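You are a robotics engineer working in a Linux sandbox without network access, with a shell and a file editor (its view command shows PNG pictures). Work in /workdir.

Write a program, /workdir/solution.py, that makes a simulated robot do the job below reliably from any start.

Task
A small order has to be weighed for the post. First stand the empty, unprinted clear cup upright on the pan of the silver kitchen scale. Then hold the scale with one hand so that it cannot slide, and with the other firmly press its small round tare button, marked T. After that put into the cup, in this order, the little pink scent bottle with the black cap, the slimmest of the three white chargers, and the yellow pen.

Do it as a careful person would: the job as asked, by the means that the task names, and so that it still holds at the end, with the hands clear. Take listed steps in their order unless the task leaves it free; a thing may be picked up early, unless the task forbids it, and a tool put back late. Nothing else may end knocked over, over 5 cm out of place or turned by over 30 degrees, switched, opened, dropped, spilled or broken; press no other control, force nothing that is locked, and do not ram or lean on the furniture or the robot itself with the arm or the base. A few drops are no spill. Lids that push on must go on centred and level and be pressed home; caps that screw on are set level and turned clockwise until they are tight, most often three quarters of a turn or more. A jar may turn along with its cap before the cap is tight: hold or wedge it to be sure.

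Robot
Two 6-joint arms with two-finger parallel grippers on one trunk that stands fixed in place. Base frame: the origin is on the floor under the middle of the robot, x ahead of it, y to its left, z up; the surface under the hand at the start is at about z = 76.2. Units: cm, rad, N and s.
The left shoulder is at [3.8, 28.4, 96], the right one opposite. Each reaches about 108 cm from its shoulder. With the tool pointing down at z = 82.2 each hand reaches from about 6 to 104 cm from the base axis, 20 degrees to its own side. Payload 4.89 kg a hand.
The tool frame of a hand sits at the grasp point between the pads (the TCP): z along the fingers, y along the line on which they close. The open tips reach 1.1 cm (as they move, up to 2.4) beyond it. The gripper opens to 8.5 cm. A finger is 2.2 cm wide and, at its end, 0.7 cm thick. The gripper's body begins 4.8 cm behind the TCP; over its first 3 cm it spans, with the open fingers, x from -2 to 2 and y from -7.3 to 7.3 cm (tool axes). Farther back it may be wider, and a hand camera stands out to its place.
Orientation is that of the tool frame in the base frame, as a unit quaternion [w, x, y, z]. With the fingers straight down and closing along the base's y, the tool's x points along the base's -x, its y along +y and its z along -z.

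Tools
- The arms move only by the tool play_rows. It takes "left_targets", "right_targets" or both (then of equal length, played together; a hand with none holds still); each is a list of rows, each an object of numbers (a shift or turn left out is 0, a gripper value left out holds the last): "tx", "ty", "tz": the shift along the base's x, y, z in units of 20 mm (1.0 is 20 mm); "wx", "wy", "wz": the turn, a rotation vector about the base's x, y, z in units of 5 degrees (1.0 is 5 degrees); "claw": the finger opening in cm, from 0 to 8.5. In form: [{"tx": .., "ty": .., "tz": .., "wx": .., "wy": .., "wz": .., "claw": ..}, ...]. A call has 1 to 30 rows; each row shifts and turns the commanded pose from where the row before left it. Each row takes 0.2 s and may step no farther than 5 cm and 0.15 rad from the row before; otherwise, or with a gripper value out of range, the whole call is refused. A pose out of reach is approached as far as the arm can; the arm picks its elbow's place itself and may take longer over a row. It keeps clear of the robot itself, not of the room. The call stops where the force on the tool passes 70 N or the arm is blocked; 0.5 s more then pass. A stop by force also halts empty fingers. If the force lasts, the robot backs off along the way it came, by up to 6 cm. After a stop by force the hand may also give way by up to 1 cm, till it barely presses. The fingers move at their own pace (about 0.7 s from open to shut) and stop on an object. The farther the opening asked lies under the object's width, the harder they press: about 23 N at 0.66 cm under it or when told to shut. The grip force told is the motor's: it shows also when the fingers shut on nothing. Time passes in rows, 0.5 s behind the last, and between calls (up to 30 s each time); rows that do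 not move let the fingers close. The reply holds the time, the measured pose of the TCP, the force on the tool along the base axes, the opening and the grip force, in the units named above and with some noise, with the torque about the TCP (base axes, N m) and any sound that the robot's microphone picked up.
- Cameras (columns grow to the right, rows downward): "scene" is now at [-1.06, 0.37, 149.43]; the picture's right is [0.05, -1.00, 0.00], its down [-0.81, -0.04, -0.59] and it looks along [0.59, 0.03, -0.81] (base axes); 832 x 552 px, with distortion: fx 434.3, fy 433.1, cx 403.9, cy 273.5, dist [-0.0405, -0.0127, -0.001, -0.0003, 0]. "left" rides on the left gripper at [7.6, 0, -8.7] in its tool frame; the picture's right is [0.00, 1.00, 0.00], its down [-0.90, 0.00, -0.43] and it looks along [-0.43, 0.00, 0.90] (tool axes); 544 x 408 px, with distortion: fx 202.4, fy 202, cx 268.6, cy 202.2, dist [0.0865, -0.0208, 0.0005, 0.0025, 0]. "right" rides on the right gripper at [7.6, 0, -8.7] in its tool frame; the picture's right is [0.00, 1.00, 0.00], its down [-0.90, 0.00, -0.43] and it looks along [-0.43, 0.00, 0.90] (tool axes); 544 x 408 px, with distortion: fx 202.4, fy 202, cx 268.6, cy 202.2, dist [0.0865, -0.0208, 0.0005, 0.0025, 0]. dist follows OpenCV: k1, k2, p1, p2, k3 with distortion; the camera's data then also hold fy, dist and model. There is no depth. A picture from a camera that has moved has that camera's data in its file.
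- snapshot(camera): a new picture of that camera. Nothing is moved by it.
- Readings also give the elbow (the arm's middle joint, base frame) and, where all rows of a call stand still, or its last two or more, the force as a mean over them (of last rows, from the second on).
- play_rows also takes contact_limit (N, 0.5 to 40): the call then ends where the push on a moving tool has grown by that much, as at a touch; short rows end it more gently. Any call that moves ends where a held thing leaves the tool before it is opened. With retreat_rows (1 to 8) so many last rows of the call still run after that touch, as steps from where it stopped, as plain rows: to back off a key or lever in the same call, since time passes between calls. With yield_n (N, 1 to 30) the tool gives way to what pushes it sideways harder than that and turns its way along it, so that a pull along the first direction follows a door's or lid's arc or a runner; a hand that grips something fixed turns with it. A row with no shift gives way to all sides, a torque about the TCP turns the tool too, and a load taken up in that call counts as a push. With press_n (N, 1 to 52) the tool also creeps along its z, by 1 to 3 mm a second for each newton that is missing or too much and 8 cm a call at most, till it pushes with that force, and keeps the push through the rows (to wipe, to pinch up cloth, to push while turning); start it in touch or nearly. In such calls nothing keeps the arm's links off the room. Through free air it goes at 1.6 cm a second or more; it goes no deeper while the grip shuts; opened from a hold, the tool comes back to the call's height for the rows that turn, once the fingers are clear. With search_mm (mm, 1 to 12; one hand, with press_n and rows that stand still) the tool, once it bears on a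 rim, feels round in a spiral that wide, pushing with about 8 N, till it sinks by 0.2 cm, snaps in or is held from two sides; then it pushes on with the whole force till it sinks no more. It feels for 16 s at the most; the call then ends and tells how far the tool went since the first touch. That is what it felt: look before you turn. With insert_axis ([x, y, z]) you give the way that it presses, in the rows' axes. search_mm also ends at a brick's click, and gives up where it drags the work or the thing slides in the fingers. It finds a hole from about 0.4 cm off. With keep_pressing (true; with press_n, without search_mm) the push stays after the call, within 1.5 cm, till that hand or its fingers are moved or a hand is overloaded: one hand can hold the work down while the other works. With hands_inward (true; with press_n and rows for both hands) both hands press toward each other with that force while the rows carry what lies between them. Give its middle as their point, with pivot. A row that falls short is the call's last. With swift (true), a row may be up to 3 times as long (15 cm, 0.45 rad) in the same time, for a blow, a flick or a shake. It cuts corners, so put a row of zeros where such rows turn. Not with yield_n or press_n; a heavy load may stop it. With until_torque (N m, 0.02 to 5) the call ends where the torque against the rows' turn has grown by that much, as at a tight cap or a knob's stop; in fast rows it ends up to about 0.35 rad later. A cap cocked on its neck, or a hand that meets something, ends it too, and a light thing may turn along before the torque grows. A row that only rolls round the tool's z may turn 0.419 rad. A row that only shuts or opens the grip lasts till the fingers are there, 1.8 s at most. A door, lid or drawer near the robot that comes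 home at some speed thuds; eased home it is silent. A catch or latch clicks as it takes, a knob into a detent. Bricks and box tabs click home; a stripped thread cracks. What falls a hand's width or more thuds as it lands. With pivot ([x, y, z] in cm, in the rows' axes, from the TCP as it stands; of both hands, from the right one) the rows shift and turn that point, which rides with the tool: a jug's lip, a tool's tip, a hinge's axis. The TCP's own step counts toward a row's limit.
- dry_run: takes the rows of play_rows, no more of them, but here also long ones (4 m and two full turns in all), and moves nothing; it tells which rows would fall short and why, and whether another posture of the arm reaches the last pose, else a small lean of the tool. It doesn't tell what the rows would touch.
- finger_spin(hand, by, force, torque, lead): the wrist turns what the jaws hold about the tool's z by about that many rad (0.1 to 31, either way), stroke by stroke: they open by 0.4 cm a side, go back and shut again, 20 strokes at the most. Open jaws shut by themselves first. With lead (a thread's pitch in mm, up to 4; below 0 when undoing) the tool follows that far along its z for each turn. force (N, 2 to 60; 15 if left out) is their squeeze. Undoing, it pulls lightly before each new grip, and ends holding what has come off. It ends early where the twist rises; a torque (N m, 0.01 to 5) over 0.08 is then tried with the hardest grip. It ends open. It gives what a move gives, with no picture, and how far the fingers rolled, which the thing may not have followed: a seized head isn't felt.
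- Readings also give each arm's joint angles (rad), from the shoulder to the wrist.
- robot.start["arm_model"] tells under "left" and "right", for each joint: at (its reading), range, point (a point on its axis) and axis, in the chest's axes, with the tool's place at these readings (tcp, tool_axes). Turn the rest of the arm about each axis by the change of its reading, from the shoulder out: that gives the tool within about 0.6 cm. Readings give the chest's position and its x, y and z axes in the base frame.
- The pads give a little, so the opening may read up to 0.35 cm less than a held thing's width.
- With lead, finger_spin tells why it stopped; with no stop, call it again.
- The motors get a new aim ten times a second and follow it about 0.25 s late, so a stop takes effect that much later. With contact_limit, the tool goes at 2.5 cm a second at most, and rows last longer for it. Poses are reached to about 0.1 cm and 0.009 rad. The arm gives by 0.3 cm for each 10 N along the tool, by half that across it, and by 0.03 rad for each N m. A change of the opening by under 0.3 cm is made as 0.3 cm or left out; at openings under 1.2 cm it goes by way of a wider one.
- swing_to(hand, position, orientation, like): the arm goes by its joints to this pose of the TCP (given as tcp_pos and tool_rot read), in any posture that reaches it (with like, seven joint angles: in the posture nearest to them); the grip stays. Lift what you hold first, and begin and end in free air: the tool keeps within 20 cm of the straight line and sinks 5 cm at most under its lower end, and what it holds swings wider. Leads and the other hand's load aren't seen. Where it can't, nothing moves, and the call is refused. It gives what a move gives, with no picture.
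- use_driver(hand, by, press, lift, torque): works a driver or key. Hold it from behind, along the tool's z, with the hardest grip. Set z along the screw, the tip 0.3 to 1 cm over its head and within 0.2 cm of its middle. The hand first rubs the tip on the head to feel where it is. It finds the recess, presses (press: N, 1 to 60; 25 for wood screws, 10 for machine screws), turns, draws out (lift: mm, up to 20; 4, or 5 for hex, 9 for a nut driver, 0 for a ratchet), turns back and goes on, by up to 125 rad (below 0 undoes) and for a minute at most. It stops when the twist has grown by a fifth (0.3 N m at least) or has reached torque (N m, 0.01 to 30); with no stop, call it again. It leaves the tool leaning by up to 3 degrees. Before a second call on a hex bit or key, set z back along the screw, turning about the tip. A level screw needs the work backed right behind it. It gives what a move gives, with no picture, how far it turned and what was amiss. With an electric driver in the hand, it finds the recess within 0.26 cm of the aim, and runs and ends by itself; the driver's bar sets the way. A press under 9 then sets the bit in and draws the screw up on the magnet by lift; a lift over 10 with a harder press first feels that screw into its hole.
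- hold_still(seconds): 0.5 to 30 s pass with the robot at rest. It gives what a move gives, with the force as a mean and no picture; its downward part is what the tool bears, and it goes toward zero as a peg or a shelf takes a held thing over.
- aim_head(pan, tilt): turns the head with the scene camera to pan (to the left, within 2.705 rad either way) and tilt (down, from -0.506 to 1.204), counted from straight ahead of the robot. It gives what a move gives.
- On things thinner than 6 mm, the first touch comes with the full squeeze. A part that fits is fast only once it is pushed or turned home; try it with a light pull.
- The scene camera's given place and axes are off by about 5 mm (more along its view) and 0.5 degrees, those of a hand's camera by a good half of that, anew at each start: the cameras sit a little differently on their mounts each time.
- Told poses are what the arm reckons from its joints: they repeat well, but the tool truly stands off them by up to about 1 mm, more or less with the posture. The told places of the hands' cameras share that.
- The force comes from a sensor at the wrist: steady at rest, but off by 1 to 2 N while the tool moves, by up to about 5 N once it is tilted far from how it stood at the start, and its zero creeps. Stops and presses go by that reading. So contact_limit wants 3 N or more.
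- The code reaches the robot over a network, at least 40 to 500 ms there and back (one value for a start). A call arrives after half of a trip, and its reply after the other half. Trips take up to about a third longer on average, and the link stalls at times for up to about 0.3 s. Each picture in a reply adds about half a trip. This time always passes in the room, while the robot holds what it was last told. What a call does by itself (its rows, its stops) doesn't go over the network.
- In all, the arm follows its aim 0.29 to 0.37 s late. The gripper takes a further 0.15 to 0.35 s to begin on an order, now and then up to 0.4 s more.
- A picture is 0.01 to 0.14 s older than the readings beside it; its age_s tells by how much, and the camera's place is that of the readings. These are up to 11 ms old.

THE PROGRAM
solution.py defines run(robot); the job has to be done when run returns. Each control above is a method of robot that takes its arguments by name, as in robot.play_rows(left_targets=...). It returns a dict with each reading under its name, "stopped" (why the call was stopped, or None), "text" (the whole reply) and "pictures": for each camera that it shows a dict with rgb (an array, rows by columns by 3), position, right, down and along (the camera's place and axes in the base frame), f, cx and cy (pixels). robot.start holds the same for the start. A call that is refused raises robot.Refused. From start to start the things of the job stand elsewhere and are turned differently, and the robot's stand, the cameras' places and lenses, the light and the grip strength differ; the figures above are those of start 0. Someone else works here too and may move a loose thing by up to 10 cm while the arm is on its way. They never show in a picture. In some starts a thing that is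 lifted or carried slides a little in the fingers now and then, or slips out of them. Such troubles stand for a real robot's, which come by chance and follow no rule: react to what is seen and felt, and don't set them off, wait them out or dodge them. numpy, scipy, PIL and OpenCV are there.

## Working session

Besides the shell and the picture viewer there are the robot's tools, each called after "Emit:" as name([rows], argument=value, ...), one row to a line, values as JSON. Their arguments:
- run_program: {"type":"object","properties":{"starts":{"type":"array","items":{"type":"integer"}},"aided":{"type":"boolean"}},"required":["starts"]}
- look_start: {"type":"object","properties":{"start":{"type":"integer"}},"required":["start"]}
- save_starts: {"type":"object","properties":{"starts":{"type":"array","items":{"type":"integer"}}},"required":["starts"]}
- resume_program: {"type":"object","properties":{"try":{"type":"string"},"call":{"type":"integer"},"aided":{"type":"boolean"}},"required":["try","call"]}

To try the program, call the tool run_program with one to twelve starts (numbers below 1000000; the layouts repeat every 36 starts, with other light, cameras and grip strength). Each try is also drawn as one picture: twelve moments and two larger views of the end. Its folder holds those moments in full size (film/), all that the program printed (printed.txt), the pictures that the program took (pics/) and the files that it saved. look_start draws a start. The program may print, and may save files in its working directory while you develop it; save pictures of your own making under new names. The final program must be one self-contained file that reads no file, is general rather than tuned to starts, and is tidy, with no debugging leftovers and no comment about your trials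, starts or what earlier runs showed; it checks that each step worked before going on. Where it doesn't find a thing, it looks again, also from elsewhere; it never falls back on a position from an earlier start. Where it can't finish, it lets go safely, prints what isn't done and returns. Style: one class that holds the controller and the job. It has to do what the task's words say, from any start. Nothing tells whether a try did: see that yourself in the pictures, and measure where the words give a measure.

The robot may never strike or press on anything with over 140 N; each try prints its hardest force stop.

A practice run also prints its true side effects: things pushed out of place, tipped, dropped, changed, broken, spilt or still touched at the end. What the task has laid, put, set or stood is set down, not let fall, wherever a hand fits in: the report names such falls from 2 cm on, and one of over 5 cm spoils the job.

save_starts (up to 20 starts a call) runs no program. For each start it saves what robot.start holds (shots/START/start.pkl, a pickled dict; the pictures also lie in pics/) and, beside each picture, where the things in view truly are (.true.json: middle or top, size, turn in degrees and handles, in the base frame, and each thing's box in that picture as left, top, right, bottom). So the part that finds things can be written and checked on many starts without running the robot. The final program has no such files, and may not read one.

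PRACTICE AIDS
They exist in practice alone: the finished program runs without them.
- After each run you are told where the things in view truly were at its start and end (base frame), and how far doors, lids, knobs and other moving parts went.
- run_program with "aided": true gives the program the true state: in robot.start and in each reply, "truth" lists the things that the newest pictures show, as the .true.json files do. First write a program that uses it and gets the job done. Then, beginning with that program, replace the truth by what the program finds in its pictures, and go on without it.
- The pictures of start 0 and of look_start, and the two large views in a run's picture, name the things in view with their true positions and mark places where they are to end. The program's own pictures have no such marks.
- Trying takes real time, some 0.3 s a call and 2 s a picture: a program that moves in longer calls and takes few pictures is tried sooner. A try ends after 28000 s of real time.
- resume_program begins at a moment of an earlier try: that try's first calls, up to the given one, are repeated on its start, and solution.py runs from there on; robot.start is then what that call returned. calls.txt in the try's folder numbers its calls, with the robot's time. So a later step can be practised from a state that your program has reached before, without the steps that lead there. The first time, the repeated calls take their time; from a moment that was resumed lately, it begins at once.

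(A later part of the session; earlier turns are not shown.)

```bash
            for near, cover, _, _, outward, other_colour, _ in outlines:
                if near < far and other_colour != colour:
                    shown &= (probes[0] @ outward.T - (cover * outward).sum(1)).max(1) > 0
            inside, outside, core = self.sample(self.colour(view, colour), probes)
            step = (1 + SOFTNESS[colour]) * (inside - outside) / (abs(inside - outside) + SOFTNESS[colour])
            total += weight * (0.7 * step + 0.3 * np.minimum(core / 0.8, 1)) @ shown / 48
            seen += weight * shown.mean()
        return total, seen

    def match(self, views, shape, centre, axes, slack=0.0):
        total, seen = np.sum([self.outline_match(view, shape, centre, axes, slack) for view in views], 0)
        return total / (seen + 0.3 * sum(part[2] for part in shape)) * (1 + 0.3 / len(views))

    def fit(self, name, views, centre, axes, slacks):
        """The pose near a given one in which a thing matches the views best."""
        shape = self.shape(name)
        free = np.diag([1, 1, 0, 0, 0, 0.1] if name == SCALE else [1, 1, 1, 0.5, 0.5, 0.5 * (name == CHARGER)])
        free = free[free.any(1)]

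        def shifted(change):
            return centre + (change @ free)[:3], axes @ self.turn((change @ free)[3:])

        for slack in slacks:
            score, change = self.climb(lambda x: self.match(views, shape, *shifted(x), slack),
                                       np.full(len(free), 0.15 + slack), 45 * len(free))
            centre, axes = shifted(change)
        return Record(score=score, centre=centre, axes=axes)

    def rim_match(self, views, centres):
        """How much of a thin, even ring like the cup's rim is seen round each centre."""
        total = seen = 0
        for view in views:
            ring = self.project(view, centres[:, None] + CUP_RIM * self.level(np.arange(0, 360, 7.5)))
            normals = self.unit((np.roll(ring, 1, 1) - np.roll(ring, -1, 1))[..., ::-1] * [1, -1])
            gap = np.maximum(2.2, 0.45 * view.lens[0, 0] / ((centres - view.eye) @ view.axes[2]))[:, None, None]
            bands = [self.sample(self.colour(view, "light"), ring + side * gap * normals) for side in (-1, 0, 1)]
            ridge = np.maximum(abs(bands[1] - (bands[0] + bands[2]) / 2) - 0.3 * abs(bands[0] - bands[2]), 0)
            rough = sum(abs(np.roll(band, 1, 1) - np.roll(band, -1, 1)) for band in bands)
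            shown = self.sample(view.usable, ring)
            total += (ridge / (ridge + 0.02 + 0.5 * rough) * np.clip(5 * bands[1] - 1.2, 0, 1) * shown).sum(1)
            seen += shown.sum(1)
        return total / np.maximum(seen, 28 * min(len(views), 3))

    def button_match(self, views, centre, axes):
        """How clearly a dark disc is seen where a scale in this pose has its button."""
        middles = self.grid((-0.6, -0.6), (0.7, 0.7), 0.3, [0]).reshape(-1, 1, 3) + centre + axes @ BUTTON
        contrasts = []
        for view in views:
            inner, outer = (self.project(view, middles + r * self.level(np.arange(0, 360, 30))) for r in (0.65, 1.3))
            step = self.sample(self.colour(view, "light"), outer) - self.sample(self.colour(view, "light"), inner)
            contrasts.append(np.percentile(step * self.sample(view.usable, outer), 25, axis=1).max())
        return max(contrasts)

    # ---------------------------------------------------------------- finding things

    @staticmethod
    def peaks(scores, count, radii):
        """Indices of the highest scores, no two within the radii of each other."""
        for _ in range(count):
            index = np.unravel_index(scores.argmax(), scores.shape)
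            yield index
            scores[tuple(slice(max(0, i - radius), i + radius + 1) for i, radius in zip(index, radii))] = -np.inf

    def detect_cups(self, views, low, high, heights=(TABLE + CUP_HEIGHT, SCALE_TOP + CUP_HEIGHT)):
        """Upright cups, given by the middles of their rims; those that the table shows through come first."""
        centres = self.grid(low, high, 0.3, heights)
        chunks = np.array_split(centres.reshape(-1, 3), centres.size // 12000 + 1)
        scores = np.concatenate([self.rim_match(views, chunk) for chunk in chunks]).reshape(centres.shape[:3])
        free = np.eye(3)[:3 if len(views) > 1 else 2]
        for index in self.peaks(scores, 3, (12, 12, 1)):
            score, shift = self.climb(lambda x: self.rim_match(views, (centres[index] + x @ free)[None])[0],
                                      np.full(len(free), 0.15), 80)
            yield Record(score=score, centre=centres[index] + shift @ free, axes=np.eye(3))

    def detect_scales(self, views, low, high):
        centres = self.grid(low - 16, high + 16, 0.5, [SCALE_TOP])[:, :, 0]
        pixels = [(view, self.project(view, centres)) for view in views]
        top = sum(self.sample(self.colour(view, "grey") * view.usable, place) for view, place in pixels)
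        top /= sum(self.sample(view.usable, place) for view, place in pixels) + 0.01
        turns = [self.turn(UP, yaw) for yaw in range(0, 180, 6)]
        scores = []
        for axes in turns:
            outside = (abs(self.grid((-16, -16), (16.1, 16.1), 0.5, [0])[:, :, 0] @ axes)[..., :2] - SCALE_HALF).max(-1)
            zones = (0.5, outside < -2), (0.5, abs(outside + 1) <= 1), (-0.7, abs(outside - 1) < 1)
            scores.append(cv2.filter2D(top, -1, sum(weight * zone / zone.sum() for weight, zone in zones)))
        for yaw, *index in self.peaks(np.array(scores)[:, 32:-32, 32:-32], 3, (len(turns), 10, 10)):
            found = self.fit(SCALE, views, centres[32:, 32:][tuple(index)], turns[yaw], (0.8, 0.25, 0))
            before = self.known[SCALE].axes[:, 0] if SCALE in self.known else np.zeros(3)
            found.axes = max((found.axes, found.axes * [-1, -1, 1]),
                             key=lambda axes: self.button_match(views, found.centre, axes) + 0.05 * axes[:, 0] @ before)
            yield found

    def blobs(self, name, view):
        """A map of the patches that have an item's colour and about its width."""
        size = ITEMS[name].radius * view.lens[0, 0] * -view.axes[2, 2] / (view.eye[2] - TABLE - 4)
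        core = cv2.morphologyEx(cv2.blur(self.colour(view, ITEMS[name].colour), (3, 3)), cv2.MORPH_OPEN,
                                self.disc(1.2 * size))
        return cv2.GaussianBlur(cv2.morphologyEx(core, cv2.MORPH_TOPHAT, self.disc(4.5 * size)), (0, 0), 0.7 * size)

    def detect_items(self, name, views, low, high):
        centres = self.grid(low, high, 0.6, np.arange(TABLE + 0.5, TABLE + (17 if name == PEN else 9), 0.6))
        total = seen = 0
        for view in views:
            pixels = self.project(view, centres)
            shown = self.sample(view.usable, pixels)
            total, seen = total + np.sqrt(self.sample(self.blobs(name, view), pixels)) * shown, seen + shown
        guesses = [self.frame(self.level(yaw), self.level(yaw + 90)) for yaw in range(0, 360, 30)] + [np.eye(3)]
        if name == CHARGER:
            guesses += [axes @ self.turn(UP, 90) for axes in guesses]
        else:
            guesses += [self.turn(self.level(yaw), lean) for yaw in range(0, 360, 60) for lean in (17, 45)]
        shape, starts = self.shape(name), []
        for index in self.peaks(total / np.maximum(seen + 0.5, 3), 6 + len(views) // 2, (4, 4, 9)):
            centre = centres[index].astype(float)
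            sighted = [view for view in views if self.sample(view.usable, self.project(view, centre[None])) > 0.5]
            sighted = sorted(sighted or views, key=lambda view: np.linalg.norm(view.eye - centre))[:4]
            scores = np.array([self.match(sighted, shape, centre, axes, 0.5) for axes in guesses])
            starts.append((scores.max(), centre, sighted, [guesses[i] for i in np.argsort(-scores)[:2]]))
        for _, centre, sighted, best_guesses in sorted(starts, key=lambda start: -start[0])[:3 + len(views) // 5]:
            fits = [self.fit(name, sighted, centre, axes, (0.4, 0)) for axes in best_guesses]
            best = max(fits, key=lambda found: found.score)
            fits += [self.fit(name, sighted, best.centre, best.axes * signs, (0,)) for signs in ([1, 1, 1], [1, -1, -1])]
            yield max(fits, key=lambda found: found.score)

    def detect(self, name, views, near=None, reach=14):
        """Likely poses of a thing in the views, near a place or anywhere; the best comes first."""
        low, high = WORK_AREA if near is None else (near[:2] - reach, near[:2] + reach)
        finder = {CUP: self.detect_cups, SCALE: self.detect_scales}.get(name, partial(self.detect_items, name))
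        return sorted(finder(views, low, high), key=lambda found: -found.score)

    def is_decoy(self, name, found):
        """Whether this is one of the look-alikes that were seen beside the thing itself."""
        return any(np.linalg.norm(found.centre - decoy.centre) < 2.5 and found.score < decoy.score + 0.12
                   for decoy in self.decoys[name])

    def places(self, name):
        """Places where a thing may be, the likeliest first."""
        if name in self.known:
            yield self.known[name].centre
        if name in (CUP, SCALE):
            yield from (found.centre for found in self.detect(name, [self.overview()])[:2])
        elif self.trail[name]:
            scene, spots = self.overview(), self.grid(*WORK_AREA, 0.5, [TABLE + 2])[:, :, 0]
            gained = self.sample(self.blobs(name, scene) - self.blobs(name, self.scene), self.project(scene, spots))
            yield from (spots[index] for index in self.peaks(gained, 2, (20, 20)) if gained[index] > 0.08)
        else:
            yield from (found.centre for found in self.detect(name, self.album)[:3])
        yield from self.trail[name][:2]
        self.survey()
        yield from (found.centre for found in self.detect(name, self.album)[:3] if not self.is_decoy(name, found))
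        yield from self.grid((36, -48), (90, 49), 24, [TABLE + 2]).reshape(-1, 3)

    def seek(self, name, hand=None):
        """Find a thing with a hand's camera, from several sides and at further places if need be."""
        bar = SURE[name]
        for place in self.places(name):
            for aside in (0, 45, -45):
                looker = hand or self.hand_for(place, *([self.known[CUP].centre] if name in ITEMS else []))
                views = self.look_round(looker, place, aside)
                if not views:
                    continue
                fits = [found for found in self.detect(name, views, place) if not self.is_decoy(name, found)]
                if fits and fits[0].score >= bar:
                    found = self.known[name] = fits[0]
                    found.views, found.aside = views, aside
                    if found.score >= SURE[name] and name in ITEMS:
                        self.decoys[name] += [other for other in fits if self.apart(other.centre, found.centre) > 4]
                    return found
                if not fits or fits[0].score < 0.85 * FAIR[name]:
                    break
                place, bar = fits[0].centre, max(FAIR[name], bar - 0.03)
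        raise LookupError(f"the {name} is nowhere to be seen")

    def track(self, name, view):
        """Bring the place of the cup or the scale up to date from one view; gives how far it has moved."""
        old = self.known[name]
        if name == CUP:
            fits = list(self.detect_cups([view], old.centre - 12, old.centre + 12, [old.centre[2]]))
        else:
            fits = self.detect(name, [view], old.centre, 12) + [self.fit(name, [view], old.centre, old.axes, (0.25, 0))]
        found = max(fits, key=lambda fit: fit.score + 0.05 * (self.apart(fit.centre, old.centre) < 1))
        if found.score < 0.75 * FAIR[name]:
            return np.inf
        self.known[name] = found
        return self.apart(found.centre, old.centre) + 10 * np.linalg.norm(found.axes[:, 0] - old.axes[:, 0])

    # ---------------------------------------------------------------- the scale's display

    def read_display(self, views):
        """The ink on the display, seen squarely, with 20 pixels to the cm."""
        patch = self.grid((-2.75, -1.05), (2.76, 1.06), 0.05, [0])[:, :, 0] + DISPLAY
        inks = []
        for view in views:
            scale = self.fit(SCALE, [view], self.known[SCALE].centre, self.known[SCALE].axes, (0,))
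            light = self.sample(self.colour(view, "light"), self.project(view, scale.centre + patch @ scale.axes.T))
            inks.append(cv2.morphologyEx(light, cv2.MORPH_BLACKHAT, self.disc(23)))
        return np.median(inks, 0)

    @staticmethod
    def shows_zero(ink):
        """Whether the centred text is as short as "0 g"; the cup alone already takes two digits."""
        columns = np.nonzero(ink.max(1) > 0.5 * ink.max())[0]
        return ink.max() > 0.05 and np.ptp(columns) < 20 * 3.5

    @staticmethod
    def difference(ink, earlier):
        """How unlike two readings are, when laid over each other as well as can be."""
        return 1 - cv2.matchTemplate(np.pad(ink, 6, "edge"), earlier, cv2.TM_CCOEFF_NORMED).max()

    def inspect(self):
        """Look at the scale with the cup on it; gives the views."""
        for _ in range(3):
            display = self.on_scale(DISPLAY)
            views = self.look_round(self.hand_for(display), display)
            scales = self.detect(SCALE, views, display, 20) if views else []
            if scales and scales[0].score >= FAIR[SCALE]:
                self.known[SCALE] = scales[0]
                if self.apart(display, self.on_scale(DISPLAY)) < 4:
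                    break
            else:
                views = self.seek(SCALE).views
        cup = self.detect(CUP, views, self.on_scale(PAN), 8)[0]
        if cup.score >= FAIR[CUP]:
            self.known[CUP] = cup
        else:
            self.seek(CUP)
        return views

    def cup_is_on_pan(self, tolerance):
        rim = self.known[CUP].centre
        return self.apart(rim, self.on_scale(PAN)) < tolerance and abs(rim[2] - SCALE_TOP - CUP_HEIGHT) < 0.9

    # ---------------------------------------------------------------- room to move

    def item_balls(self, name):
        item = ITEMS[name]
        return np.linspace((0, 0, item.ends[0] + item.radius, item.radius),
                           (0, 0, item.ends[1] - item.radius, item.radius), 14)

    def height_map(self, name, cell):
        """The heights of everything but the named thing, on a grid over the work area."""
        points = np.vstack([self.clouds[-1]] + [cloud[cloud[:, 2] > TABLE + 9] for cloud in self.clouds[:-1]])
        rim = self.known[CUP].centre
        points = points[self.apart(points, rim) > CUP_RIM + 1.2]
        if name in ITEMS:
            own = self.placed(self.item_balls(name), self.known[name].centre, self.known[name].axes)
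            points = points[cKDTree(own[:, :3]).query(points)[0] > 1.25 * ITEMS[name].radius + 0.6]
        cells = self.grid(*WORK_AREA, cell, [0])[:, :, 0]
        heights = np.full(cells.shape[:2], TABLE, np.float32)
        scale = self.known[SCALE]
        heights[(abs((cells - scale.centre) @ scale.axes)[..., :2] < SCALE_HALF).all(-1)] = SCALE_TOP
        if name != CUP:
            heights[self.apart(cells, rim) < CUP_RIM] = rim[2]
        index = np.clip(np.rint((points[:, :2] - WORK_AREA[0]) / cell), 0, np.array(heights.shape) - 1).astype(int)
        np.maximum.at(heights, tuple(index.T), points[:, 2])
        return heights

    def clearance(self, name, cell=0.35):
        """A function that gives the room round balls near a thing, negative where they cut into something."""
        heights = self.height_map(name, cell)
        corner = np.maximum((self.known[name].centre[:2] - 22 - WORK_AREA[0]) // cell, 0).astype(int)
        heights = heights[corner[0]:, corner[1]:][:int(44 / cell), :int(44 / cell)]
        free = np.arange(TABLE, CRUISE + 5, cell) > heights[..., None] + 0.01
        field = ndimage.distance_transform_edt(free, cell) - ndimage.distance_transform_edt(~free, cell) * 0.5
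        origin = np.r_[WORK_AREA[0] + corner * cell, TABLE]

        def room(balls):
            return ndimage.map_coordinates(field, (balls[:, :3] - origin).T / cell, order=1, mode="nearest") - balls[:, 3]

        return room

    def route(self, start, goal):
        """The point to go by so that a carried thing stays over bare table as far as may be."""
        cells = self.grid(*WORK_AREA, 1.0, [TABLE])[:, :, 0]
        risk = (1 - cv2.GaussianBlur(self.sample(self.colour(self.scene, "wood"), self.project(self.scene, cells)),
                                     (0, 0), 5))**2

        def cost(via):
            legs = [np.linspace(end[:2], via[:2], 20) - WORK_AREA[0] for end in (start, goal)]
            return sum(self.apart(leg[0], leg[-1]) * (0.15 + self.sample(risk, leg[:, ::-1]).mean()) for leg in legs)

        middle = (start + goal) / 2
        return min(self.grid(middle - 21, middle + 22, 3, [0]).reshape(-1, 3), key=cost).astype(float)

    def carry(self, position, axes, lowest):
        """Take the load over a position, turning it on the way; it stays above the lowest height."""
        hand = self.load.hand
        start, start_axes = self.pose(hand)
        via = self.route(start, position)
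        heights = np.maximum(cv2.dilate(self.load.heights, self.disc(9)) + 2.2, lowest)
        balls = np.vstack([self.hand_balls(self.load.width), self.load.balls])

        def height_for(first, last):
            poses = self.path(hand, *((np.r_[place[:2], start[2]], turn) for place, turn in (first, last)), 2.0)
            swept = np.vstack([self.placed(balls, *pose) for pose in poses])
            index = np.clip(swept[:, :2] - WORK_AREA[0], 0, np.array(heights.shape) - 1).round().astype(int)
            return start[2] + max(0, (heights[tuple(index.T)] + swept[:, 3] - swept[:, 2]).max())

        first = height_for((start, start_axes), (via, start_axes))
        last = max(position[2], height_for((via, start_axes), (position, axes)))
        if not self.arm(hand, np.r_[via[:2], max(first, last)], start_axes).fits:
            via, last = start, max(position[2], height_for((start, start_axes), (position, axes)))
            first = last
        self.rise(hand, first)
        self.move(hand, np.r_[via[:2], max(first, last)], step=3.0)
        self.move(hand, np.r_[position[:2], last], axes, step=3.0)

    def take_up(self, name, hand, width, balls):
        position, axes = self.pose(hand)
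        balls = np.c_[(balls[:, :3] - position) @ axes, balls[:, 3]]
        self.load = Record(name=name, hand=hand, width=width, balls=balls, origin=(position, axes),
                           heights=self.height_map(name, 1.0))
        self.trail[name] = [self.known[name].centre]
        if name in ITEMS:
            del self.known[name]

    def let_go(self, extra, lift):
        hand, width, self.load = self.load.hand, self.load.width, None
        self.grip(hand, width + extra)
        self.move(hand, self.pose(hand)[0] + lift * UP, step=1.5)

    # ---------------------------------------------------------------- the cup

    def plan_cup_grasp(self, hand):
        """Where to pinch the cup's wall, counted from the middle of its rim, and the tool's axes."""
        rim, goal = self.known[CUP].centre, self.on_scale(PAN) + CUP_HEIGHT * UP
        options = []
        for bearing, side, tilt in itertools.product(range(0, 360, 15), (90, -90), (0, 15, 30)):
            axes = self.turn(self.level(bearing + 90), 6.5) @ self.facing(bearing + side, tilt)
            offset = (CUP_MOUTH - 0.1) * self.level(bearing) - UP
            arms = [self.arm(hand, place + offset + lift * UP, axes) for place in (rim, goal) for lift in (0, 15)]
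            if all(arm.fits for arm in arms):
                cramped = sum(max(0, 30 - np.hypot(*(place + offset)[:2])) for place in (rim, goal))
                options.append((sum(abs(arm.twist) for arm in arms) / 2 + tilt / 5 + cramped / 4, offset, axes))
        if not options:
            raise RuntimeError("the cup is out of reach")
        return min(options, key=lambda option: option[0])[1:]

    def stand_cup(self):
        self.scene = self.overview()
        self.seek(SCALE)
        self.seek(CUP)
        if self.cup_is_on_pan(2.5):
            return
        hand = self.hand_for(self.known[CUP].centre, self.on_scale(PAN))
        offset, axes = self.plan_cup_grasp(hand)
        self.park(OTHER[hand])
        self.travel(hand, self.known[CUP].centre + offset + 6 * UP, axes, 4.0)
        if self.track(CUP, self.look(hand)) > 1.5:
            raise RuntimeError("the cup has moved")
        rim = self.known[CUP].centre
        self.move(hand, rim + offset + 4.5 * UP)
        if self.feel(hand, rim + offset) > 0.6 or self.track(CUP, self.look(hand)) > 0.7:
            raise RuntimeError("the cup's wall is not between the fingers")
        width = self.grip(hand, 0)
        if not 0.1 < width < 1.1:
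            self.grip(hand, 4.0)
            raise RuntimeError("the fingers did not shut on the cup's wall")
        self.take_up(CUP, hand, width, np.array([[*(rim - (CUP_HEIGHT - 3.4) * UP), 3.4], [*rim, CUP_RIM]]))

        lift = SCALE_TOP + CUP_HEIGHT + 2.5
        self.carry(np.r_[self.on_scale(PAN)[:2], lift] + offset, axes, TABLE + 4)
        for _ in range(4):
            view = self.look(hand)
            if self.track(SCALE, view) == np.inf and self.track(SCALE, self.look("scene")) == np.inf:
                raise RuntimeError("the scale is not where it was")
            above = np.r_[self.on_scale(PAN)[:2], lift] + offset
            near = self.apart(above, self.pose(hand)[0]) < 0.8
            self.move(hand, above, step=2.0)
            if near:
                break
        self.feel(hand, above - 3.2 * UP, step=0.5, force=3)
        self.let_go(2.6, 7)
        self.known[CUP].centre = self.on_scale(PAN) + CUP_HEIGHT * UP
        self.clouds = []
        self.inspect()
        if not self.cup_is_on_pan(2.5):
            raise RuntimeError("the cup does not stand in the middle of the pan")

    # ---------------------------------------------------------------- taring

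    def touch_position(self, place, axes):
        """Where the TCP is when the lowest edge of the shut fingers touches a place on the scale."""
        return self.on_scale(place) - axes @ [-np.sign(axes[2, 0]), 0, self.tip(0)]

    def touch_options(self, hand, place):
        rim = self.known[CUP].centre
        for heading, tilt in itertools.product(range(0, 360, 20), (15, 25, -15, -25)):
            axes = self.facing(heading, tilt)
            position = self.touch_position(place, axes)
            arms = [self.arm(hand, np.r_[position[:2], z], axes) for z in (position[2], CRUISE)]
            if all(arm.fits for arm in arms):
                balls = self.limb_balls(hand, position, axes)
                to_cup = np.hypot(np.maximum(self.apart(balls, rim) - CUP_RIM, 0), np.maximum(balls[:, 2] - rim[2], 0))
                room = (np.minimum(to_cup, np.hypot(*balls.T[:2]) - 10) - balls[:, 3]).min()
                if room > 2:
                    ease = min(room, 5) - 0.4 * abs(arms[0].twist) - 0.5 * (tilt < 0) - 0.03 * abs(tilt)
                    yield Record(hand=hand, axes=axes, balls=balls, ease=ease)

    def plan_tare(self):
        """How one hand holds the scale by its corner while the other presses, clear of the cup and each other."""
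        def merit(pair):
            one, two = (touch.balls for touch in pair)
            room = (np.linalg.norm(one[:, None, :3] - two[:, :3], axis=2) - one[:, None, 3] - two[:, 3]).min()
            return min(room, 8) + pair[0].ease + pair[1].ease

        pairs = [pair for hand in SIDE
                 for pair in itertools.product(self.touch_options(hand, CORNER), self.touch_options(OTHER[hand], BUTTON))]
        if not pairs:
            raise RuntimeError("the hands cannot reach the scale together")
        return max(pairs, key=merit)

    def press(self, touch, place, force, **options):
        """Come down on a place on the scale from above, and press on it."""
        self.travel(touch.hand, self.touch_position(place, touch.axes) + 8 * UP, touch.axes, 0)
        if self.track(SCALE, self.look(touch.hand)) > 1.5:
            raise RuntimeError("the scale has moved")
        position = self.touch_position(place, touch.axes)
        self.move(touch.hand, position + 1.5 * UP, step=2.0)
        if not 0.3 < self.feel(touch.hand, position - UP, step=0.4) < 1.8:
            raise RuntimeError("the scale was not felt where it was seen")
        self.play(touch.hand, [{}] * 8, press_n=force, insert_axis=[0, 0, -1], **options)

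    def tare(self):
        if self.reading is not None:
            self.inspect()
        if not self.cup_is_on_pan(3.5):
            self.stand_cup()
        self.reading = np.zeros(1)
        holder, presser = self.plan_tare()
        self.park(presser.hand)
        self.press(holder, CORNER, 14, keep_pressing=True)
        if self.state[holder.hand + "_wrist_force"][2] < 8:
            raise RuntimeError("the scale is not held down")
        self.press(presser, BUTTON, 22)
        for touch in (presser, holder):
            self.move(touch.hand, self.pose(touch.hand)[0] + 6 * UP, step=1.5)
            self.rise(touch.hand, CRUISE)
            self.park(touch.hand)
        self.reading = self.read_display(self.inspect())
        if not self.shows_zero(self.reading):
            raise RuntimeError("the display does not show zero")

    # ---------------------------------------------------------------- the items

    def rod_grasps(self, name):
        """Grasps near an end of a round thing, slanted so that it can be let down into the cup endwise."""
        item, found = ITEMS[name], self.known[name]
        for sign, end in zip((-1, 1), item.ends):
            along = sign * found.axes[:, 2]
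            spot = found.centre + end * found.axes[:, 2] - item.inset * along
            level = self.unit(np.cross(UP, along) + [0, 1e-6, 0])
            for roll, slant in itertools.product(range(0, 360, 12), (0, 20, 35, 50, 62, -20, -35, -50, -62)):
                across = self.turn(along, roll) @ level
                yield Record(spot=spot, axes=self.frame(self.turn(across, slant) @ -along, across), depth=0.7,
                             width=2 * item.radius, play=1.9, exit=along if along[2] > 0.7 else UP,
                             cost=(abs(slant) / 60)**2 + 0.5 * (sign < 0))

    def block_grasps(self, name):
        """Grasps on any two opposite faces of the charger, or from its back to its prongs."""
        item, found = ITEMS[name], self.known[name]
        middle = found.centre + np.mean(item.ends) * found.axes[:, 2]
        sizes = [2 * half for half in PARTS[name][0][:2]] + [np.ptp(item.ends)]
        for side, sign, tilt, play in itertools.product(range(3), (-1, 1), (0, 15, -15, 30, -30), (1.0, 1.8)):
            across = sign * found.axes[:, side]
            if abs(across[2]) < 0.2:
                across = self.unit(across * [1, 1, 0])
            down = self.turn(across, tilt) @ self.unit(across[2] * across - UP)
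            yield Record(spot=middle if side == 2 else found.centre, axes=self.frame(down, across), depth=0.6,
                         width=sizes[side], play=play, exit=UP, cost=abs(tilt) / 25 + (side == 2) + 0.3 * (play < 1.5))

    def plan_grasp(self, name, hand):
        """The grasp with the most room round the hand, among those from which the cup can be filled."""
        found, room, options = self.known[name], self.clearance(name), []
        for grasp in self.block_grasps(name) if name == CHARGER else self.rod_grasps(name):
            axes = grasp.axes
            if axes[2, 2] > -0.62 or abs(axes[2, 1]) > 0.6:
                continue
            grasp.position = grasp.spot + (grasp.depth - self.tip(grasp.width)) * axes[:, 2]
            shut = self.placed(self.hand_balls(grasp.width), grasp.position, axes)
            too_low = max(0, TABLE + 0.25 - (shut[:, 2] - shut[:, 3]).min())
            grasp.position = grasp.position + too_low * UP
            arms = [self.arm(hand, grasp.position + lift * grasp.exit, axes) for lift in (0, 26)]
            if too_low > 1.0 or not all(arm.fits for arm in arms):
                continue
            balls = self.hand_balls(grasp.width + grasp.play)
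            margin = np.interp(balls[:, 2], (-6, -1, 1.5), (2.5, 1.0, 0.4))
            gaps = np.min([room(self.placed(balls, grasp.position + lift * grasp.exit, axes)) for lift in (0, 3, 7, 12)], 0)
            shortfall = np.maximum(margin - gaps, 0) / np.sqrt(margin)
            grasp.cost += 3 * shortfall.max()**2 + 0.3 * (shortfall**2).sum() + too_low + 0.1 * abs(arms[0].twist)
            grasp.cost += sum(4 for other in self.failed_grasps if np.linalg.norm(other.spot - grasp.spot) < 1
                              and abs(other.axes[:, 1] @ axes[:, 1]) > 0.9)
            options.append(grasp)
        own = self.placed(self.item_balls(name), found.centre, found.axes)
        for grasp in sorted(options, key=lambda option: option.cost)[:12]:
            held = np.c_[(own[:, :3] - grasp.position) @ grasp.axes, own[:, 3]]
            if self.plan_release(name, hand, held, grasp.width):
                return grasp
        raise RuntimeError(f"the {name} cannot be grasped where it is")

    def plan_release(self, name, hand, held, width):
        """The pose that takes a held item deepest into a free part of the cup, counted from the rim's middle."""
        balls = np.vstack([self.hand_balls(width + 0.8) + [0, 0, 0, 0.45], held + [0, 0, 0, 0.25]])
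        spots = np.vstack([np.zeros(3), *(r * self.level(np.arange(0, 360, 30)) for r in (0.8, 1.5, 2.1))])
        taken = np.array(self.spots_in_cup or [np.zeros(3)])
        crowding = -np.minimum(self.apart(spots[:, None], taken).min(1), 3 if self.spots_in_cup else 1.5)
        floor, options = CUP_FLOOR - CUP_HEIGHT, []
        for heading, tilt in itertools.product(range(0, 360, 15), range(-40, 41, 5)):
            axes = self.facing(heading, tilt)
            turned, item = self.placed(balls, 0, axes), self.placed(held, 0, axes)
            steepness = abs(self.unit(item[-1, :3] - item[0, :3])[2])
            if name != CHARGER and steepness < 0.85:
                continue
            lowest = item[item[:, 2].argmin()]
            shifts = spots - (item[:, :3].mean(0) if name == CHARGER else lowest[:3]) * [1, 1, 0]
            out, radius = np.hypot(*np.moveaxis(turned[:, :2] + shifts[:, None, :2], -1, 0)), turned[:, 3]
            in_cone = floor * np.minimum((CUP_MOUTH - out - radius) / (CUP_MOUTH - CUP_FOOT), 1)
            on_rim = np.sqrt(np.maximum(radius**2 - np.maximum(abs(out - CUP_MOUTH - 0.15) - 0.15, 0)**2, 0))
            bounds = np.where(out + radius < CUP_MOUTH, in_cone, np.where(out - radius < CUP_RIM, on_rim, floor))
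            shifts[:, 2] = (np.maximum(bounds, floor + radius - 0.25) - turned[:, 2]).max(1)
            falls = shifts[:, 2] + lowest[2] - lowest[3] - floor
            costs = falls + 1.2 * crowding + 30 * (1 - steepness) * (name != CHARGER) + 0.03 * abs(tilt)
            costs[(out[:, -len(held):] + radius[-len(held):] > CUP_MOUTH)[:, item[:, 2] < lowest[2] + 3].any(1)] = np.inf
            best = costs.argmin()
            arms = [self.arm(hand, self.known[CUP].centre + shifts[best] + lift * UP, axes) for lift in (0, 18)]
            if costs[best] < np.inf and all(arm.fits for arm in arms):
                options.append(Record(cost=costs[best] + 0.5 * abs(arms[0].twist), offset=shifts[best], axes=axes,
                                      spot=spots[best], fall=falls[best], entry=-floor - falls[best]))
        return min(options, key=lambda option: option.cost, default=None)

    def pick(self, name):
        self.scene = self.overview()
        found = self.seek(name)
        hand = found.views[0].camera
        self.album += found.views
        tall = self.height_map(name, 1.0)[self.apart(self.grid(*WORK_AREA, 1.0, [0])[:, :, 0], found.centre) < 17].max()
        if tall < CRUISE - 15:
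            views = self.look_round(hand, found.centre, found.aside, max(tall + 9, TABLE + 20))
            closer = self.fit(name, views, found.centre, found.axes, (0.3, 0)) if views else found
            if closer.score < 0.85 * FAIR[name]:
                raise RuntimeError(f"the {name} has moved")
            closer.views = views or found.views
            found = self.known[name] = closer
        grasp = self.plan_grasp(name, hand)
        opening = grasp.width + grasp.play
        self.travel(hand, grasp.position + 12 * grasp.exit, grasp.axes, opening)
        try:
            self.move(hand, grasp.position + 4.5 * grasp.exit, step=1.5)
            view = self.look(hand)
            closer = self.fit(name, [view, *found.views], found.centre, found.axes, (0.1, 0))
            if self.match([view], self.shape(name), closer.centre, closer.axes, 0.15) < 0.25:
                raise RuntimeError(f"the {name} has moved")
            self.known[name] = closer
            shift = (closer.centre - found.centre) * [1, 1, 0]
            self.move(hand, grasp.position + shift + 3.5 * grasp.exit)
            if self.feel(hand, grasp.position + shift) > 0.5:
                self.failed_grasps.append(grasp)
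                raise RuntimeError(f"something is in the way at the {name}")
            width = self.grip(hand, 0)
            if abs(width - grasp.width) > 0.55:
                self.failed_grasps.append(grasp)
                self.grip(hand, opening)
                raise RuntimeError(f"the fingers did not shut on the {name}")
        except RuntimeError:
            self.move(hand, grasp.position + 12 * grasp.exit, step=1.5)
            raise
        self.take_up(name, hand, width, self.placed(self.item_balls(name), closer.centre, closer.axes))
        self.move(hand, self.pose(hand)[0] + (13 if name == PEN and grasp.exit[2] < 1 else 4) * grasp.exit, step=1.5)

    def put_in_cup(self):
        load, hand = self.load, self.load.hand
        for attempt in range(5):
            plan = self.plan_release(load.name, hand, load.balls, load.width)
            if not plan:
                raise RuntimeError("the cup is out of reach")
            above = plan.offset + (plan.entry + 3) * UP
            for _ in range(4):
                if self.apart(self.pose(hand)[0], self.known[CUP].centre) > 16:
                    self.carry(self.known[CUP].centre + above, plan.axes, TABLE + 10)
                self.move(hand, self.known[CUP].centre + above, plan.axes, step=2.0)
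                moved = self.track(CUP, self.look(hand))
                if moved < 1.5:
                    break
                if moved == np.inf and self.track(CUP, self.look("scene")) == np.inf:
                    raise RuntimeError("the cup is not where it was")
            self.move(hand, self.known[CUP].centre + above)
            short = self.feel(hand, self.known[CUP].centre + plan.offset - 0.2 * UP * (plan.fall < 0.1), force=3)
            self.spots_in_cup.append(plan.spot)
            if short < 0.6 or plan.fall + short < 4.5 or (attempt >= 3 and short < plan.entry - 1):
                self.let_go(0.8, max(6, plan.entry - 4))
                return
            self.move(hand, self.known[CUP].centre + above, step=1.5)
        raise RuntimeError(f"the {load.name} does not go into the cup")

    def has_arrived(self, name):
        """Whether the scale has taken on weight, and the item does not lie beside the cup."""
        views = self.inspect()
        reading = self.read_display(views)
        if self.difference(reading, self.reading) < 0.03:
            return False
        for found in self.detect(name, views, self.known[SCALE].centre):
            if found.score >= SURE[name] and self.apart(found.centre, self.known[CUP].centre) > CUP_RIM + 1.5:
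                self.known[name] = found
                return False
        self.reading = reading
        return True

    def add(self, name):
        if self.trail[name] and self.has_arrived(name):
            return
        self.pick(name)
        self.put_in_cup()
        if not self.has_arrived(name):
            raise RuntimeError(f"the {name} is not in the cup")
        if not self.cup_is_on_pan(4.0):
            self.stand_cup()

    # ---------------------------------------------------------------- the whole job

    def stand_down(self):
        """Set a load down where it came from, and lift both hands clear."""
        try:
            if self.load:
                hand, (position, axes) = self.load.hand, self.load.origin
                self.carry(position + 3 * UP, axes, TABLE + 4)
                self.feel(hand, position, force=3)
                self.let_go(1.0, 6)
        except (RuntimeError, self.robot.Refused) as trouble:
            print(f"While setting the load down, {trouble}.")
        for hand in sorted(SIDE, key=lambda name: -self.pose(name)[0][2]):
            position = self.pose(hand)[0]
            if position[2] < CRUISE - 1:
                self.drive(hand, np.r_[position[:2], CRUISE], step=2.0)

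    def accomplish(self, title, step):
        for _ in range(TRIES):
            try:
                step()
                return True
            except (RuntimeError, LookupError, self.robot.Refused) as trouble:
                print(f"Could not yet {title}: {trouble}.")
                self.stand_down()
                if isinstance(trouble, LookupError):
                    break
        return False

    def work(self):
        steps = [("look the table over", self.survey), ("stand the cup on the scale", self.stand_cup),
                 ("tare the scale", self.tare), *((f"put the {name} into the cup", partial(self.add, name))
                                                  for name in ORDER)]
        while steps and self.accomplish(*steps[0]):
            del steps[0]
        self.accomplish("draw the hands back", partial(self.park, *SIDE))
        print("Not done: " + "; ".join(title for title, _ in steps) + "." if steps else "The order is weighed.")


def run(robot):
    Weighing(robot).work()
E
python -c "import job"; wc -l job.py; awk 'length>120' job.py | wc -l
```

```text
1121 job.py
5
```

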